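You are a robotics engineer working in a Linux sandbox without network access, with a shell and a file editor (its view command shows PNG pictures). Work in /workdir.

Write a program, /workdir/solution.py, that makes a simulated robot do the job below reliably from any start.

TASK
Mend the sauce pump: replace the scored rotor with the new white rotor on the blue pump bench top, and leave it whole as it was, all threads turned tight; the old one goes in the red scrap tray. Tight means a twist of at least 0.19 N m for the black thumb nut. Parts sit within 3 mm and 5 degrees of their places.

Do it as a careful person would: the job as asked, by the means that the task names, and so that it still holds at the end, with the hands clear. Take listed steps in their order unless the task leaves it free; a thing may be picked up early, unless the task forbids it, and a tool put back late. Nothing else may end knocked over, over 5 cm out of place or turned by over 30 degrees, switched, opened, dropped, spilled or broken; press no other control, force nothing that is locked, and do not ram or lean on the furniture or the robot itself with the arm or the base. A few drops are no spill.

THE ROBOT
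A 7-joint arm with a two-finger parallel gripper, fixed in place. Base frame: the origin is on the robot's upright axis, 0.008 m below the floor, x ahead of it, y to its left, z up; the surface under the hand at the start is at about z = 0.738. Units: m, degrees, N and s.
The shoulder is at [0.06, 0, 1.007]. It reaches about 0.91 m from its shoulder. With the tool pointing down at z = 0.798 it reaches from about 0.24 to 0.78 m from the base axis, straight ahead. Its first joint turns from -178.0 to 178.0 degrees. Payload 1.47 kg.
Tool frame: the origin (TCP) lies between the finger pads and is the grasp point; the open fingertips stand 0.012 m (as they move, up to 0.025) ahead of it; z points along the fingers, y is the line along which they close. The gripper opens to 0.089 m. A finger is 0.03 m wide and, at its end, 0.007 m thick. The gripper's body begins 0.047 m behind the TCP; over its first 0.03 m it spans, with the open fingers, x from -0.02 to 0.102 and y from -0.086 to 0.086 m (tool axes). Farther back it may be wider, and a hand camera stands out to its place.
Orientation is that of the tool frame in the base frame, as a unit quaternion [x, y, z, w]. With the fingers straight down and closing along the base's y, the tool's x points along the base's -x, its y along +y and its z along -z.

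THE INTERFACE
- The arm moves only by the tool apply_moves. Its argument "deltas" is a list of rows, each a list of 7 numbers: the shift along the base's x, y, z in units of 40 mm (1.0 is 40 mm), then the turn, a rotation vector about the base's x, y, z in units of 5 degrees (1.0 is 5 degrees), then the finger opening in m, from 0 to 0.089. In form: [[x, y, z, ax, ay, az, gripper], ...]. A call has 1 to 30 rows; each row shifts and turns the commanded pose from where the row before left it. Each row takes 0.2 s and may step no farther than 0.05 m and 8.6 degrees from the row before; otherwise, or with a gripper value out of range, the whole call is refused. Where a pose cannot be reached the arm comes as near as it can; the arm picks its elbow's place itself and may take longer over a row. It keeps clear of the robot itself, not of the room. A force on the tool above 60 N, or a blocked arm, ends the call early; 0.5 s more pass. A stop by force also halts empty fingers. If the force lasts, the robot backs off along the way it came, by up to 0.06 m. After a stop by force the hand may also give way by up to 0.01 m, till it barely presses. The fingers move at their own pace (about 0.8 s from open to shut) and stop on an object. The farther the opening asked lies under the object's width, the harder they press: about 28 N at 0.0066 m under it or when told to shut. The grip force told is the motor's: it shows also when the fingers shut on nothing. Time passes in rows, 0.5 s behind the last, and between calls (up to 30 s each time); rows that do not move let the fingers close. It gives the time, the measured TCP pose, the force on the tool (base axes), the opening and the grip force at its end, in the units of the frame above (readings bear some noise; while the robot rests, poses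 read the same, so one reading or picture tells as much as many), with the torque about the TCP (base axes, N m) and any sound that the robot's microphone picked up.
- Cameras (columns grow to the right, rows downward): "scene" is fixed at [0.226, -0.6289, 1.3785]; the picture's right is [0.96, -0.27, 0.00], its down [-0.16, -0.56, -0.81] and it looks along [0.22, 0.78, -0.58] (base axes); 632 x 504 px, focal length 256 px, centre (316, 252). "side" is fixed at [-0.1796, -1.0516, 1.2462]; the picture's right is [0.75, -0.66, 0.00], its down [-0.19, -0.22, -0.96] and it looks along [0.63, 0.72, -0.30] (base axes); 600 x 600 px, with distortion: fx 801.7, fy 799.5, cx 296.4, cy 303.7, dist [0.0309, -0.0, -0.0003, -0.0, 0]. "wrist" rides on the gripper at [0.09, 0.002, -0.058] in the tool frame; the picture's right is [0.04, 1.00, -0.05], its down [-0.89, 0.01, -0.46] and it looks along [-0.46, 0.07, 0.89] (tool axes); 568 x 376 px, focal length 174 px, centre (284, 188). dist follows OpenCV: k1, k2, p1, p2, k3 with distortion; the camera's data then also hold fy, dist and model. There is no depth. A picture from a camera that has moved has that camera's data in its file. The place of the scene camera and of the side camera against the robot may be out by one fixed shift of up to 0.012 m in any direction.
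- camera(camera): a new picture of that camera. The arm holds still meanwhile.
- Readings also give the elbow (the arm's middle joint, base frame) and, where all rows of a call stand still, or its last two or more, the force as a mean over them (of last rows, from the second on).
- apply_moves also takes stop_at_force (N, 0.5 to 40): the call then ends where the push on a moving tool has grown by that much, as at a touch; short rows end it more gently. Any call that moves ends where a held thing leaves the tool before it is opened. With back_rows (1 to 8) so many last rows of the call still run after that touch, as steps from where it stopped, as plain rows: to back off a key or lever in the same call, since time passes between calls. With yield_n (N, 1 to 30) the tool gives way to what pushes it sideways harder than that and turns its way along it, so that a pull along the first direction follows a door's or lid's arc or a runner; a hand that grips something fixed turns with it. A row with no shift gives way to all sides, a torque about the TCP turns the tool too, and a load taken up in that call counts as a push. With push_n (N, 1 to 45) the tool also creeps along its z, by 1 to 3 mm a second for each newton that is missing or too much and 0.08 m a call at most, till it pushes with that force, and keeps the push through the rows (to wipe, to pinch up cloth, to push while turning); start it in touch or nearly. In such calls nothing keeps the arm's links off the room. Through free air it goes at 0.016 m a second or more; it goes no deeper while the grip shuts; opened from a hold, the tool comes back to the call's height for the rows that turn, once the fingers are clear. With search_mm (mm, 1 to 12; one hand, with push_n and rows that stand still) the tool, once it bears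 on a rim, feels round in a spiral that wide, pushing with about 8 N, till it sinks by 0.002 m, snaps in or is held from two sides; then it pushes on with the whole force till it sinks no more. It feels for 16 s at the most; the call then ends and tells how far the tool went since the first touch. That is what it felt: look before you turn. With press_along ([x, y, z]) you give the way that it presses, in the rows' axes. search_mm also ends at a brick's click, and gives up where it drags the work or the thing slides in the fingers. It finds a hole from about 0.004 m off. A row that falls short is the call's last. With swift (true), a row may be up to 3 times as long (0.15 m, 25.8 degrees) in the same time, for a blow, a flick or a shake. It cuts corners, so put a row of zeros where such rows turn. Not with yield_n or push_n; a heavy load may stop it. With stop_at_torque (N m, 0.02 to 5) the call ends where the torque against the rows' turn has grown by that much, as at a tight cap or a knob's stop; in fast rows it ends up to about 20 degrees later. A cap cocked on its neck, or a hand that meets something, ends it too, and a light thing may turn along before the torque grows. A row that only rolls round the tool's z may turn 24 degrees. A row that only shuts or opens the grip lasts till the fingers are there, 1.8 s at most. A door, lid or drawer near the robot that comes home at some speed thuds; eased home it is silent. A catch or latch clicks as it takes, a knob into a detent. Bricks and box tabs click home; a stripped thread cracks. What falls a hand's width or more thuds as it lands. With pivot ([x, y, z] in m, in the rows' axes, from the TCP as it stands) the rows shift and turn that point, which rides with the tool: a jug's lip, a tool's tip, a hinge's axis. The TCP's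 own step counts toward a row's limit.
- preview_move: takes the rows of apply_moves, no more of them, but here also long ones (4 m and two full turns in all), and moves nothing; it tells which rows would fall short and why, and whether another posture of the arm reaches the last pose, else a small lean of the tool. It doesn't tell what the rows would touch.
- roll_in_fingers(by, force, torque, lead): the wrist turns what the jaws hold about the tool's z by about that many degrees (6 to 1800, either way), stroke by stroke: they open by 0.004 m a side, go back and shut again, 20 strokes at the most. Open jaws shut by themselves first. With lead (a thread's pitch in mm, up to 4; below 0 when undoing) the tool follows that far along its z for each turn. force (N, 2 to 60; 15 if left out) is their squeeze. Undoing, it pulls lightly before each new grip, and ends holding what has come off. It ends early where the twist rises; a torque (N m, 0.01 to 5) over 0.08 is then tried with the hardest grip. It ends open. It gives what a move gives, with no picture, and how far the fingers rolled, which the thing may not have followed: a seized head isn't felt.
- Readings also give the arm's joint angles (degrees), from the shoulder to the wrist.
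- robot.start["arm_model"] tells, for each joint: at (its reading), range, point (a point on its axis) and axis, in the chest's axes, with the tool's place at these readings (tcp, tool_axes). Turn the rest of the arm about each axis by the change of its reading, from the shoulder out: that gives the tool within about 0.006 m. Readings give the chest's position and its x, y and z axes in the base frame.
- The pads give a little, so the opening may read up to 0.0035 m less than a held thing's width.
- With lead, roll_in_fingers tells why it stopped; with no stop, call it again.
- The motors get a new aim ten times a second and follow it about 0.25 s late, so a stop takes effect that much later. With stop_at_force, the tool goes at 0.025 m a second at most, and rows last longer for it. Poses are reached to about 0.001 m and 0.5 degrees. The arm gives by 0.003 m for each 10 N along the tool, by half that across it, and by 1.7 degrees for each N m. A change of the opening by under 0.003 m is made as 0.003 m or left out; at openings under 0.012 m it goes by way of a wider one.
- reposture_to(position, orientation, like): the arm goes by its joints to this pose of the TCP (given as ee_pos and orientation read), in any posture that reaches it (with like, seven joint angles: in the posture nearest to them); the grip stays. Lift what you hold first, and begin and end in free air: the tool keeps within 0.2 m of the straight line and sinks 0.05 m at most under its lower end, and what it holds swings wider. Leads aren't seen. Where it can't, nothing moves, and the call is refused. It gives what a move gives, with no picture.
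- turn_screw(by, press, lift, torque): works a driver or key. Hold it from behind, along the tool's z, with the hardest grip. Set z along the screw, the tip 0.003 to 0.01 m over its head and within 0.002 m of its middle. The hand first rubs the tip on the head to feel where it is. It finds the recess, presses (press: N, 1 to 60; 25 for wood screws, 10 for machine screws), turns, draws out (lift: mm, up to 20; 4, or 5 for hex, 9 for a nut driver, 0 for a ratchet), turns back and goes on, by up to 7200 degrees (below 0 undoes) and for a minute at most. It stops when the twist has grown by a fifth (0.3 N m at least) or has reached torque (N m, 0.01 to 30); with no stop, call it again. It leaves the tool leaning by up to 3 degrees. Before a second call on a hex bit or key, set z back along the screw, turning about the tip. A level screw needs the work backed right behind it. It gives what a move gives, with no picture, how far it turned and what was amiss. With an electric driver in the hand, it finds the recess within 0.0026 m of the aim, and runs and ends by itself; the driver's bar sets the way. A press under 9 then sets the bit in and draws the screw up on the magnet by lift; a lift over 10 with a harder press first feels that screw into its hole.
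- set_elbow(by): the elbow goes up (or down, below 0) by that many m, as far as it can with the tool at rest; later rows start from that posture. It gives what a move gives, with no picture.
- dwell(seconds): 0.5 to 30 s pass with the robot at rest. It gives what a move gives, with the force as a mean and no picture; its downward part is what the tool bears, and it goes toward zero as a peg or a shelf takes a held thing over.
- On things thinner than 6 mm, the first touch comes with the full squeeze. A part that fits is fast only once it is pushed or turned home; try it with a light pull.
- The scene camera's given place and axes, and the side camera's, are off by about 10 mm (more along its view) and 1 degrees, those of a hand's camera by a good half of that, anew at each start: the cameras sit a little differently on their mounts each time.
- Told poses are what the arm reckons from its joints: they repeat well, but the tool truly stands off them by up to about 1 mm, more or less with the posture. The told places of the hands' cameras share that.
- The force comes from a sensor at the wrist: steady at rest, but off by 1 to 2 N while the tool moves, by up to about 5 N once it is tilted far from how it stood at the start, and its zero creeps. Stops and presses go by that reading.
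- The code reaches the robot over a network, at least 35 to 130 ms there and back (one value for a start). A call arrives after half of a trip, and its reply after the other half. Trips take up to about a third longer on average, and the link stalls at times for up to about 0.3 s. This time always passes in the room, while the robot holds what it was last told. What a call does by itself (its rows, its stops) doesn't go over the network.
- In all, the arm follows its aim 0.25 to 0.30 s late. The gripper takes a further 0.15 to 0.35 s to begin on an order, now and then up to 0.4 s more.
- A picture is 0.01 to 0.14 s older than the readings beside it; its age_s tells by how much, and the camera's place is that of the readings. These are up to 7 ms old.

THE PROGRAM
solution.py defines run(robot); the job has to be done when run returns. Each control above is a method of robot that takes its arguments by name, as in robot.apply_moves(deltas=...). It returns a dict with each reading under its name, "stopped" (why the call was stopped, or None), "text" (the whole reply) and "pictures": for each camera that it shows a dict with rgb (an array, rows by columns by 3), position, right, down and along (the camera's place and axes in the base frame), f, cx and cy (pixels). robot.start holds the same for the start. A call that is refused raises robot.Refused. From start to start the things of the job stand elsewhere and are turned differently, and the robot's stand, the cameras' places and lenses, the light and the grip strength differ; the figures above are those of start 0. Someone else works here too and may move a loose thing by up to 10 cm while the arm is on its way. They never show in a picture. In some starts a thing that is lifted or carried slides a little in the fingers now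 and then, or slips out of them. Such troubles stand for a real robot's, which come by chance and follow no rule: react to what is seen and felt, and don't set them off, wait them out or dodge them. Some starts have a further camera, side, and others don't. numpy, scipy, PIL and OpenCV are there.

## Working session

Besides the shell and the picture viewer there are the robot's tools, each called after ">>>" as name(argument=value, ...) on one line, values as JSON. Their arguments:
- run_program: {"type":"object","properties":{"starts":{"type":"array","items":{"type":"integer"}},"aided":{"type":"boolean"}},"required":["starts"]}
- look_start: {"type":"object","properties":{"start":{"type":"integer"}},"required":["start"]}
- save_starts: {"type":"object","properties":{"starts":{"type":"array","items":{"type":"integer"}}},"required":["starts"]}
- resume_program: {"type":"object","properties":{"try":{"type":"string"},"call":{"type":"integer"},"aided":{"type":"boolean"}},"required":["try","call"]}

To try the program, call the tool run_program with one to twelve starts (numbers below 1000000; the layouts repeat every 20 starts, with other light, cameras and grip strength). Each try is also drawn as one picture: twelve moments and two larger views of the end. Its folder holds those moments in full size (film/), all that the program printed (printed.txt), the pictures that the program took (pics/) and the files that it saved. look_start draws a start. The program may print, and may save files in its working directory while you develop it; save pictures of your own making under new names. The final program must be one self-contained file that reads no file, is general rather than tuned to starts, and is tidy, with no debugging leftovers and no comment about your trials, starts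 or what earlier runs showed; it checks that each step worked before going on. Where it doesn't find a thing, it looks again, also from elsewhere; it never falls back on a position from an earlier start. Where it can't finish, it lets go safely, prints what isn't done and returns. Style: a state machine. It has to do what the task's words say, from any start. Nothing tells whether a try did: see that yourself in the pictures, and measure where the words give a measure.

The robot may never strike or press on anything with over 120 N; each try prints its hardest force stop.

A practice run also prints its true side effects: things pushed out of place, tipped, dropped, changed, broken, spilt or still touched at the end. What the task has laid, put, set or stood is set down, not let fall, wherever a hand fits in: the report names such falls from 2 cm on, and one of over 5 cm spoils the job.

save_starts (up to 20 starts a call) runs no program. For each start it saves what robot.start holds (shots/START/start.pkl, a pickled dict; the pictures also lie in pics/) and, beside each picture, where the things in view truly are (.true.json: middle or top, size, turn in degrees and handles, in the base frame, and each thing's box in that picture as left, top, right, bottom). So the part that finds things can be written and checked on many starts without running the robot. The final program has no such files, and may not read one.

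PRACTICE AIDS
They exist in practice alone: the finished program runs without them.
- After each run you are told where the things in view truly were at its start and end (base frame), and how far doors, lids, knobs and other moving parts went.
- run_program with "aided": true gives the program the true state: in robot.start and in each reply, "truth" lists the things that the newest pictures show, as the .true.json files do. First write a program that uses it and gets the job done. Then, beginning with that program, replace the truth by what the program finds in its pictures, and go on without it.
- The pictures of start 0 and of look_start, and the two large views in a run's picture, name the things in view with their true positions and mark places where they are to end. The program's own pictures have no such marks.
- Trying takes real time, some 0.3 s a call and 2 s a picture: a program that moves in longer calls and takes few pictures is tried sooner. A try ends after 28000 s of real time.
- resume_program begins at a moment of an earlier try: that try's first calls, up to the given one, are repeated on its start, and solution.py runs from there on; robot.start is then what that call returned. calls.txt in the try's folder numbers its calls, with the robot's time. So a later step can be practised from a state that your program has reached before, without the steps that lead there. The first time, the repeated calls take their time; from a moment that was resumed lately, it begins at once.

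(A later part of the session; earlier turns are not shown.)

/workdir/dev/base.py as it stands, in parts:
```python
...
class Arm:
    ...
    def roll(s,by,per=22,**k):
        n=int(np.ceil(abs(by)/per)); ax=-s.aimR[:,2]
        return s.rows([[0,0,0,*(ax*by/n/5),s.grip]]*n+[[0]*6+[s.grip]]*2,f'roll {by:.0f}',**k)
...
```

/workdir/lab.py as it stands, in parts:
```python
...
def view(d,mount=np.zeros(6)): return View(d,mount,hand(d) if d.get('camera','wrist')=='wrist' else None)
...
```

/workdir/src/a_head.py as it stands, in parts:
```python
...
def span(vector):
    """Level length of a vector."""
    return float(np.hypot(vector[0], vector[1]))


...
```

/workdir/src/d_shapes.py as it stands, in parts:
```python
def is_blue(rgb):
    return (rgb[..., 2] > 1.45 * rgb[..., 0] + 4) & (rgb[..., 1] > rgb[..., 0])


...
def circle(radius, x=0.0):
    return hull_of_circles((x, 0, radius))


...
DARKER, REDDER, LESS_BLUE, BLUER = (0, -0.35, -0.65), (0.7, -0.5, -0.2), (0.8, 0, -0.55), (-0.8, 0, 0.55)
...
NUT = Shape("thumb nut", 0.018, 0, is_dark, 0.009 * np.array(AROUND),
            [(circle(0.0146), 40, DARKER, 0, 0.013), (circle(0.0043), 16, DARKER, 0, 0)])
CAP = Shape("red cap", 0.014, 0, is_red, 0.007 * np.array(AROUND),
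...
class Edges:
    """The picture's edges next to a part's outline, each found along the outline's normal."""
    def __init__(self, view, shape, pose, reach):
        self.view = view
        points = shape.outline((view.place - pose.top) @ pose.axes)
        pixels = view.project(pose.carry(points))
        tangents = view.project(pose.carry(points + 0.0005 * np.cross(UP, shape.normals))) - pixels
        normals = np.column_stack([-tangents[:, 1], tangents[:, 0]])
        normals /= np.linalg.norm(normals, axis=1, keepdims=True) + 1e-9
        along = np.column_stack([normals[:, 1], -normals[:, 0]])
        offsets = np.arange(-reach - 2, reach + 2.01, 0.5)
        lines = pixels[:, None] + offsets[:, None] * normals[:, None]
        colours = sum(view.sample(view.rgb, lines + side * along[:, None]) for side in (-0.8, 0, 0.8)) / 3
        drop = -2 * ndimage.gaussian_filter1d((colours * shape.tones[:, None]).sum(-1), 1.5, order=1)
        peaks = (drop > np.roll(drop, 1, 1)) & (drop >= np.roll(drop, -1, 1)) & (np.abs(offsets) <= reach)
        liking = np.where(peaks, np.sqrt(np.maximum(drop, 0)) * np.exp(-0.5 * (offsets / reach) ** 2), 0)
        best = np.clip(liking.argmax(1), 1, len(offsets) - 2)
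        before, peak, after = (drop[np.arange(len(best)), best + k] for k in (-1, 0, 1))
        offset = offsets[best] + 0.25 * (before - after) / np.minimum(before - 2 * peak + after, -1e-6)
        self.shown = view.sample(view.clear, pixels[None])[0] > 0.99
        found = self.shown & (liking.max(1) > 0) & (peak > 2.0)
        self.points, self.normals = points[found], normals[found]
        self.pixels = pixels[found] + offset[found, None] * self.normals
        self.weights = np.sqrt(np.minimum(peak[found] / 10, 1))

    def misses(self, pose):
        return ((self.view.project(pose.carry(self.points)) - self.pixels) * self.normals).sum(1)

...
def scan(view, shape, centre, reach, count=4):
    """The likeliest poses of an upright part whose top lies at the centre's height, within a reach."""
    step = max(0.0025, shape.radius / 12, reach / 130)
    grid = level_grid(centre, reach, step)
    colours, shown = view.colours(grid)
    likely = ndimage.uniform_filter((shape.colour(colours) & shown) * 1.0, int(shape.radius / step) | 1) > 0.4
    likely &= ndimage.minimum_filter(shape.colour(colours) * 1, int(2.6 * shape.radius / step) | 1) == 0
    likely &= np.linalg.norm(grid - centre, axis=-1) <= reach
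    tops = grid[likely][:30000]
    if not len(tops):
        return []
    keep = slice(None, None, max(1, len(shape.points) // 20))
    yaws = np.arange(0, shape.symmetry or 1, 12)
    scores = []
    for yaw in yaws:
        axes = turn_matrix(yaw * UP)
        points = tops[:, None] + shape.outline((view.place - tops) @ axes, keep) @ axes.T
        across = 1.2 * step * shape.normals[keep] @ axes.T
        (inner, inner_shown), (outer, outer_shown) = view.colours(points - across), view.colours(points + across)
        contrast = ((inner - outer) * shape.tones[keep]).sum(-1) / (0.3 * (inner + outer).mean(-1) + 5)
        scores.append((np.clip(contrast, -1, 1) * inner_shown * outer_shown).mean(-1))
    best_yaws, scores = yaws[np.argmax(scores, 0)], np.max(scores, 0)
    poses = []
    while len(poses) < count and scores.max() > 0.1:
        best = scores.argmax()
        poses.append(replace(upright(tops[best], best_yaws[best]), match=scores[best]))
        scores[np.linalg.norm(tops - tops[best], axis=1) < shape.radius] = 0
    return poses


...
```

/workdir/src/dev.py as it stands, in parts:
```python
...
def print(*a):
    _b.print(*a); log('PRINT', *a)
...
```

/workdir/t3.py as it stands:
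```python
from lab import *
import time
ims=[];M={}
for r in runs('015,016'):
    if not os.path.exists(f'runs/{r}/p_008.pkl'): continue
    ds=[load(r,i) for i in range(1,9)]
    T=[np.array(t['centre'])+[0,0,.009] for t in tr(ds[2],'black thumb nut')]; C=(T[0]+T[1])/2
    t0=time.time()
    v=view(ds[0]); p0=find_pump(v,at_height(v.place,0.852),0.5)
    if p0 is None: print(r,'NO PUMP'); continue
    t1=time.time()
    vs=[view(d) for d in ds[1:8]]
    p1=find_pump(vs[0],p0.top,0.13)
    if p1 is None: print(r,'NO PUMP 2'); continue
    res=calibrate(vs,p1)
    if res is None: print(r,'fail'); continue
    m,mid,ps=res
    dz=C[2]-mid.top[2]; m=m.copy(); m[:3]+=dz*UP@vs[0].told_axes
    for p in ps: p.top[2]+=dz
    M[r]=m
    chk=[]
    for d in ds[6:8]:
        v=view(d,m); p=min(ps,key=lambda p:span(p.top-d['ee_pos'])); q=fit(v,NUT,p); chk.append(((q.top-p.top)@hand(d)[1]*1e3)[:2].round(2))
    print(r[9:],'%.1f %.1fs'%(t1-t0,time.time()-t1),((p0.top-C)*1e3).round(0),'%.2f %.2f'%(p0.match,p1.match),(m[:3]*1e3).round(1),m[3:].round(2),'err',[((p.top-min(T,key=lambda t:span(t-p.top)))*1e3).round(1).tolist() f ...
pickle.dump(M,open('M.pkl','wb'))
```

View /workdir/v/a.png

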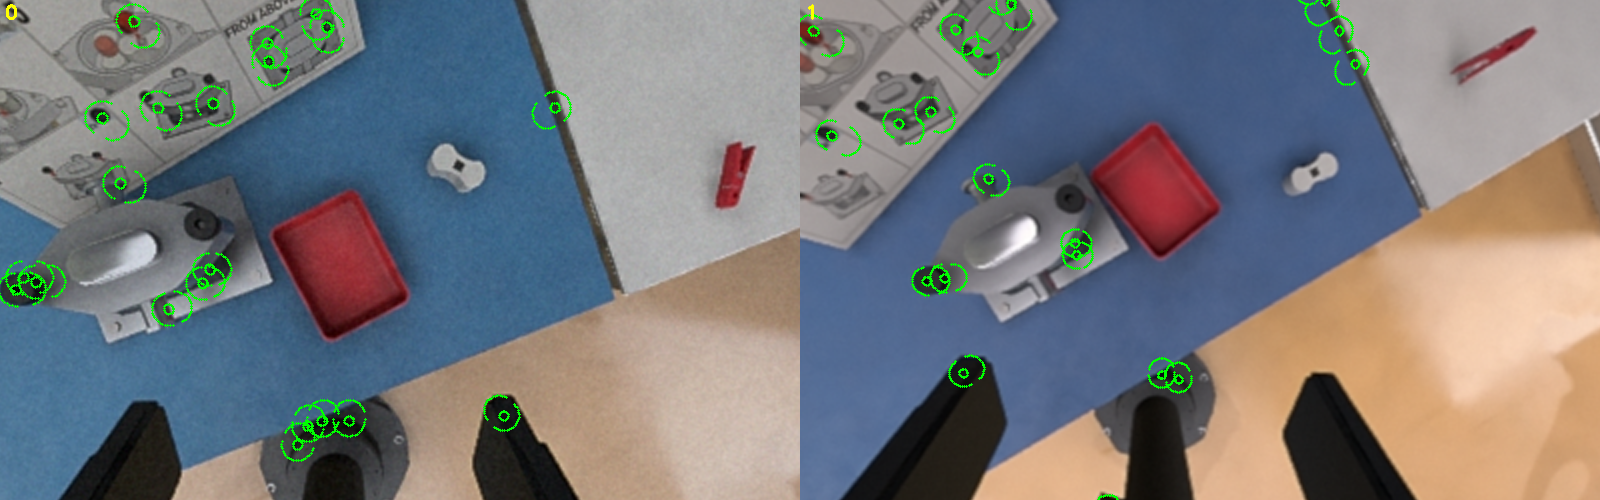

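```bash
cd /workdir && python - <<'EOF'
s=open('src/d_shapes.py').read()
s=s.replace("    likely &= ndimage.minimum_filter(shape.colour(colours) * 1, int(2.6 * shape.radius / step) | 1) == 0\n","    if reach > 0.1:\n        likely &= ndimage.uniform_filter(is_blue(colours) * 1.0, int(0.16 / step)) > 0.05\n")
open('src/d_shapes.py','w').write(s)
EOF
cat >> t3.py <<'EOF'
EOF
python - <<'EOF'
exec(open('/workdir/t3.py').read().replace("    chk=[]\n","""    chk=[]
    for d in ds[1:8]:
        v=view(d,m)
        for p in ps:
            e=Edges(v,NUT,p,2.5); mi=e.misses(p); rad=np.hypot(*e.points[:,:2].T); eye=v.place-p.top
            el=np.degrees(np.arctan2(span(eye),eye[2])); c=(e.points[:,:2]@eye[:2])/rad/span(eye)
            ppm=v.focal/np.linalg.norm(eye)/1e3
            for a,b,cc,dd,w in zip(mi,rad,c,e.points[:,2],e.weights): ALL.append((a,b,cc,dd,w,el,ppm))
""").replace("ims=[];M={}","ims=[];M={};ALL=[]"))
A=np.array(ALL)
for nm,sel in [('far',(A[:,1]>.01)&(A[:,3]==0)),('near',(A[:,1]>.01)&(A[:,3]<0)),('bore',A[:,1]<.01)]:
    for e0,e1 in [(0,20),(20,35),(35,60)]:
        o=[]
        for c0,c1 in [(-1,-.7),(-.7,0),(0,.7),(.7,1)]:
            s=sel&(A[:,5]>=e0)&(A[:,5]<e1)&(A[:,2]>=c0)&(A[:,2]<c1)
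            o.append('%5.2f±%.2f w%.1f'%(np.median(A[s,0]),1.48*np.median(np.abs(A[s,0]-np.median(A[s,0]))),A[s,4].mean()) if s.sum()>5 else '      -       ')
        print(nm,e0,*o,sep='  ')
EOF
```

```text
41 0.5 1.2s [-3. -2.  4.] 0.68 0.79 [-0.3 -2.9  1.8] [ 0.45  0.08 -0.35] err [[-0.3, 0.2, -0.1], [0.2, -0.0, 0.1]] [-0.01  0.08] [-0.27 -0.04]
46 0.6 1.2s [-4. -2. -1.] 0.84 0.76 [-1.9 -0.3 -1.2] [ 0.78 -0.02 -0.19] err [[-0.2, 0.3, -0.3], [0.1, 0.3, 0.3]] [-0.31  0.  ] [-0.18  0.13]
40 0.4 1.1s [5. 1. 5.] 0.89 0.87 [3.1 1.6 1. ] [-0.14  0.6  -0.22] err [[0.3, -1.0, 0.3], [-0.1, -1.2, -0.3]] [-0.2   0.06] [-0.01 -0.15]
42 0.6 1.1s [14.  4.  5.] 0.92 0.76 [1.2 9.2 3.2] [-0.11  0.32 -0.86] err [[1.3, -0.5, -0.1], [1.1, -0.7, 0.1]] [-0.13  0.08] [-0.72  0.23]
43 0.6 1.0s [ 4. -6.  7.] 0.90 0.66 [ 1.6  3.3 11. ] [-0.07 -0.29 -0.51] err [[0.3, -0.3, -0.3], [0.2, -0.4, 0.3]] [-0.82  0.04] [-0.08  0.03]
44 0.6 1.0s [ 1. -3.  3.] 0.84 0.86 [-3.4  1.6  8. ] [ 0.63 -0.26 -0.14] err [[-0.4, -0.5, -0.3], [-0.9, -0.5, 0.3]] [-0.06  0.09] [-0.06 -0.14]
45 0.5 1.1s [6. 2. 4.] 0.91 0.89 [ 7.6  0.1 -5.1] [ 0.57  0.71 -0.25] err [[-0.2, 0.3, 0.0], [-0.8, -0.3, -0.0]] [-0.15  0.12] [-0.31 -0.12]
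47 0.6 1.1s [-3. -2. -6.] 0.81 0.71 [ 0.6 -1.2 -5.2] [-0.14 -0.26  0.56] err [[-0.2, -0.4, -0.1], [-0.2, -0.8, 0.1]] [-0.02 -0.  ] [-0.2   0.01]
48 0.7 1.1s [5. 0. 9.] 0.93 0.86 [3.1 0.8 5.7] [-0.22  0.25  0.14] err [[0.1, 0.4, -0.0], [0.7, 0.3, 0.0]] [-0.34  0.02] [-0.25 -0.1 ]
49 0.5 1.1s [3. 4. 2.] 0.71 0.89 [ 0.6  4.3 -2.2] [ 0.24  0.14 -0.68] err [[-0.3, 1.0, 0.0], [0.2, 1.2, -0.0]] [-0.21 -0.06] [-0.08 -0.  ]
50 0.6 1.0s [-2.  3.  3.] 0.95 0.86 [ 2.2 -0.8 -1. ] [ 0.73  0.12 -0.4 ] err [[-0.3, 0.2, -0.2], [-0.3, -0.3, 0.2]] [-0.58 -0.12] [-0.15  0.11]
51 0.6 1.0s [-4.  7.  5.] 0.78 0.77 [ 5.6  2.  -1.8] [0.88 0.95 0.39] err [[0.6, -0.4, 0.0], [0.1, -0.5, -0.0]] [-0.33  0.02] [ 0.02 -0.04]
52 0.4 1.1s [ 2.  9. -2.] 0.80 0.77 [ 1.4  8.  -0.1] [-0.19  0.1   0.38] err [[0.8, 0.2, -0.0], [-0.0, 0.8, 0.0]] [-0.05 -0.1 ] [-0.67  0.1 ]
53 0.6 1.0s [ 4.  6. -5.] 0.86 0.88 [ 3.9  6.3 -8.5] [-0.35  0.28 -0.04] err [[-0.3, 0.2, 0.4], [-0.5, 0.4, -0.4]] [-0.07 -0.03] [-0.91  0.02]
far  0   0.30±0.45 w1.0   0.29±0.41 w1.0   0.28±0.32 w1.0   0.17±0.34 w1.0
far  20   0.25±0.33 w1.0   0.32±0.27 w1.0   0.28±0.26 w1.0   0.26±0.22 w1.0
far  35   0.37±0.18 w1.0   0.34±0.21 w1.0   0.37±0.19 w1.0   0.36±0.19 w1.0
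near  0   0.58±0.66 w1.0   0.27±0.43 w1.0   0.48±0.45 w1.0   0.40±0.61 w1.0
near  20   0.64±0.43 w1.0   0.59±0.44 w1.0   0.62±0.37 w1.0   0.57±0.50 w1.0
near  35   0.67±0.27 w1.0   0.63±0.28 w1.0   0.75±0.32 w0.9   0.68±0.34 w0.9
bore  0  -0.74±0.27 w0.9  -0.73±0.37 w0.9  -0.75±0.35 w0.9  -0.85±0.35 w0.9
bore  20  -0.44±0.49 w1.0  -0.50±0.44 w1.0  -0.43±0.41 w1.0  -0.49±0.33 w1.0
bore  35  -0.04±0.30 w1.0  -0.01±0.30 w1.0  -0.07±0.33 w1.0  -0.02±0.29 w1.0
```

```bash
cd /workdir && python - <<'EOF'
s=open('src/d_shapes.py').read()
old=s[s.index("        drop = -2 * ndimage"):s.index("        self.shown = view.sample")]
new='''        drop, light_drop = (-2 * ndimage.gaussian_filter1d((levels * shape.tones[:, None]).sum(-1), 1.5, order=1)
                            for levels in (colours, colours ** 2))
        peaks = (drop > np.roll(drop, 1, 1)) & (drop >= np.roll(drop, -1, 1)) & (np.abs(offsets) <= reach)
        liking = np.where(peaks, np.sqrt(np.maximum(drop, 0)) * np.exp(-0.5 * (offsets / reach) ** 2), 0)
        best = liking.argmax(1)
        peak, offset = drop[np.arange(len(best)), best], offsets[best]
        for _ in range(4):  # lenses blur light, not grey levels: the edge lies where the light drops most
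            pull = np.maximum(light_drop, 1e-6) * np.exp(-0.5 * ((offsets - offset[:, None]) / 0.7) ** 2)
            offset = (pull * offsets).sum(1) / pull.sum(1)
'''
s=s.replace(old,new).replace("(circle(0.0143)","(circle(0.0146)").replace("circle(0.0043)","circle(0.0046)").replace("40, DARKER, 0, 0.013)","40, DARKER, 0, 0.0125)")
open('src/d_shapes.py','w').write(s)
EOF
cat > t5.py <<'EOF'
exec(open('/workdir/t3.py').read().replace("    chk=[]\n","""    chk=[]
    for d in ds[1:8]:
        v=view(d,m)
        for p in ps:
            e=Edges(v,NUT,p,2.5); mi=e.misses(p); rad=np.hypot(*e.points[:,:2].T); eye=v.place-p.top
            el=np.degrees(np.arctan2(span(eye),eye[2])); c=(e.points[:,:2]@eye[:2])/rad/span(eye)
            ppm=v.focal/np.linalg.norm(eye)/1e3
            for a,b,cc,dd,w in zip(mi,rad,c,e.points[:,2],e.weights): ALL.append((a,b,cc,dd,w,el,ppm))
""").replace("ims=[];M={}","ims=[];M={};ALL=[]"))
A=np.array(ALL)
for nm,sel in [('far',(A[:,1]>.01)&(A[:,3]==0)),('near',(A[:,1]>.01)&(A[:,3]<0)),('bore',A[:,1]<.01)]:
    for e0,e1 in [(0,20),(20,35),(35,60)]:
        o=[]
        for c0,c1 in [(-1,-.7),(-.7,0),(0,.7),(.7,1)]:
            s=sel&(A[:,5]>=e0)&(A[:,5]<e1)&(A[:,2]>=c0)&(A[:,2]<c1)
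            o.append('%5.2f±%.2f w%.1f'%(np.median(A[s,0]),1.48*np.median(np.abs(A[s,0]-np.median(A[s,0]))),A[s,4].mean()) if s.sum()>5 else '      -       ')
        print(nm,e0,*o,sep='  ')
EOF
python t5.py | cut -d' ' -f1,9-
```

```text
41 0.89 [-0.1 -3.   1.9] [ 0.41  0.04 -0.41] err [[-0.2, 0.3, -0.1], [0.2, -0.2, 0.1]] [-0.01  0.03] [-0.31 -0.07]
46 [-1.8 -0.7 -1.1] [ 0.67 -0.09 -0.2 ] err [[-0.1, 0.3, 0.2], [-0.1, 0.3, -0.2]] [-0.06 -0.01] [-0.1  0. ]
40 [3.1 1.3 1.2] [-0.25  0.6  -0.18] err [[0.2, -1.0, 0.4], [-0.1, -1.2, -0.4]] [-0.23  0.04] [-0.02 -0.12]
42 0.92 0.82 [1.3 8.9 3.2] [-0.24  0.31 -0.87] err [[1.2, -0.6, -0.2], [1.1, -0.7, 0.2]] [0.06 0.06] [-0.56  0.01]
43 0.89 0.85 [ 1.7  2.8 10.9] [-0.23 -0.29 -0.52] err [[0.4, -0.2, -0.3], [0.3, -0.3, 0.3]] [-0.33  0.05] [-0.1  -0.03]
44 0.82 0.88 [-3.4  1.3  8.1] [ 0.55 -0.27 -0.09] err [[-0.5, -0.7, -0.2], [-0.9, -0.5, 0.2]] [0.09 0.06] [ 0.01 -0.09]
45 [ 7.5 -0.1 -5. ] [ 0.51  0.75 -0.27] err [[-0.3, 0.3, -0.0], [-0.7, -0.4, 0.0]] [0.02 0.1 ] [-0.19 -0.13]
47 [ 0.8 -1.4 -5.1] [-0.19 -0.28  0.64] err [[-0.2, -0.4, -0.2], [-0.1, -0.8, 0.2]] [-0.03  0.03] [-0.04 -0.01]
48 [3.1 0.5 5.8] [-0.33  0.23  0.15] err [[0.0, 0.3, 0.0], [0.7, 0.3, -0.0]] [-0.15 -0.02] [-0.23 -0.06]
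49 [ 0.8  4.1 -2.1] [ 0.19  0.1  -0.7 ] err [[0.2, 1.3, 0.1], [-0.3, 1.0, -0.1]] [-0.14 -0.07] [-0.16  0.02]
50 1.00 0.86 [ 2.4 -1.1 -0.9] [ 0.63  0.07 -0.36] err [[-0.4, 0.3, -0.1], [-0.2, -0.3, 0.1]] [-0.02 -0.09] [-0.08  0.12]
51 0.79 0.78 [ 5.8  1.5 -1.6] [0.75 0.91 0.39] err [[0.6, -0.4, -0.1], [0.1, -0.5, 0.1]] [-0.1 -0. ] [-0.07  0.02]
52 0.71 0.86 [1.6 7.7 0.2] [-0.27  0.06  0.37] err [[0.8, 0.2, 0.0], [0.0, 0.7, -0.0]] [ 0.08 -0.11] [-0.47  0.1 ]
53 0.85 0.88 [ 4.   6.1 -8.4] [-0.41  0.21 -0.  ] err [[-0.4, 0.1, 0.4], [-0.5, 0.4, -0.4]] [ 0.09 -0.01] [-0.74 -0.01]
far  0.22±0.35 w1.0   0.20±0.34 w1.0   0.19±0.35 w1.0
far  0.28±0.28 w1.0   0.27±0.26 w1.0   0.24±0.19 w1.0
far  0.24±0.18 w1.0   0.25±0.15 w1.0   0.28±0.14 w1.0
near  0.19±0.41 w1.0   0.29±0.48 w1.0   0.36±0.52 w1.0
near  0.25±0.33 w1.0   0.26±0.40 w1.0   0.23±0.44 w1.0
near  0.25±0.21 w1.0   0.28±0.21 w1.0   0.26±0.20 w1.0
bore w0.9  -0.50±0.26 w0.9  -0.52±0.21 w0.9
bore w0.9  -0.31±0.28 w1.0  -0.36±0.25 w1.0
bore -0.01±0.30 w1.0  -0.07±0.30 w1.0  -0.06±0.29 w1.0
```

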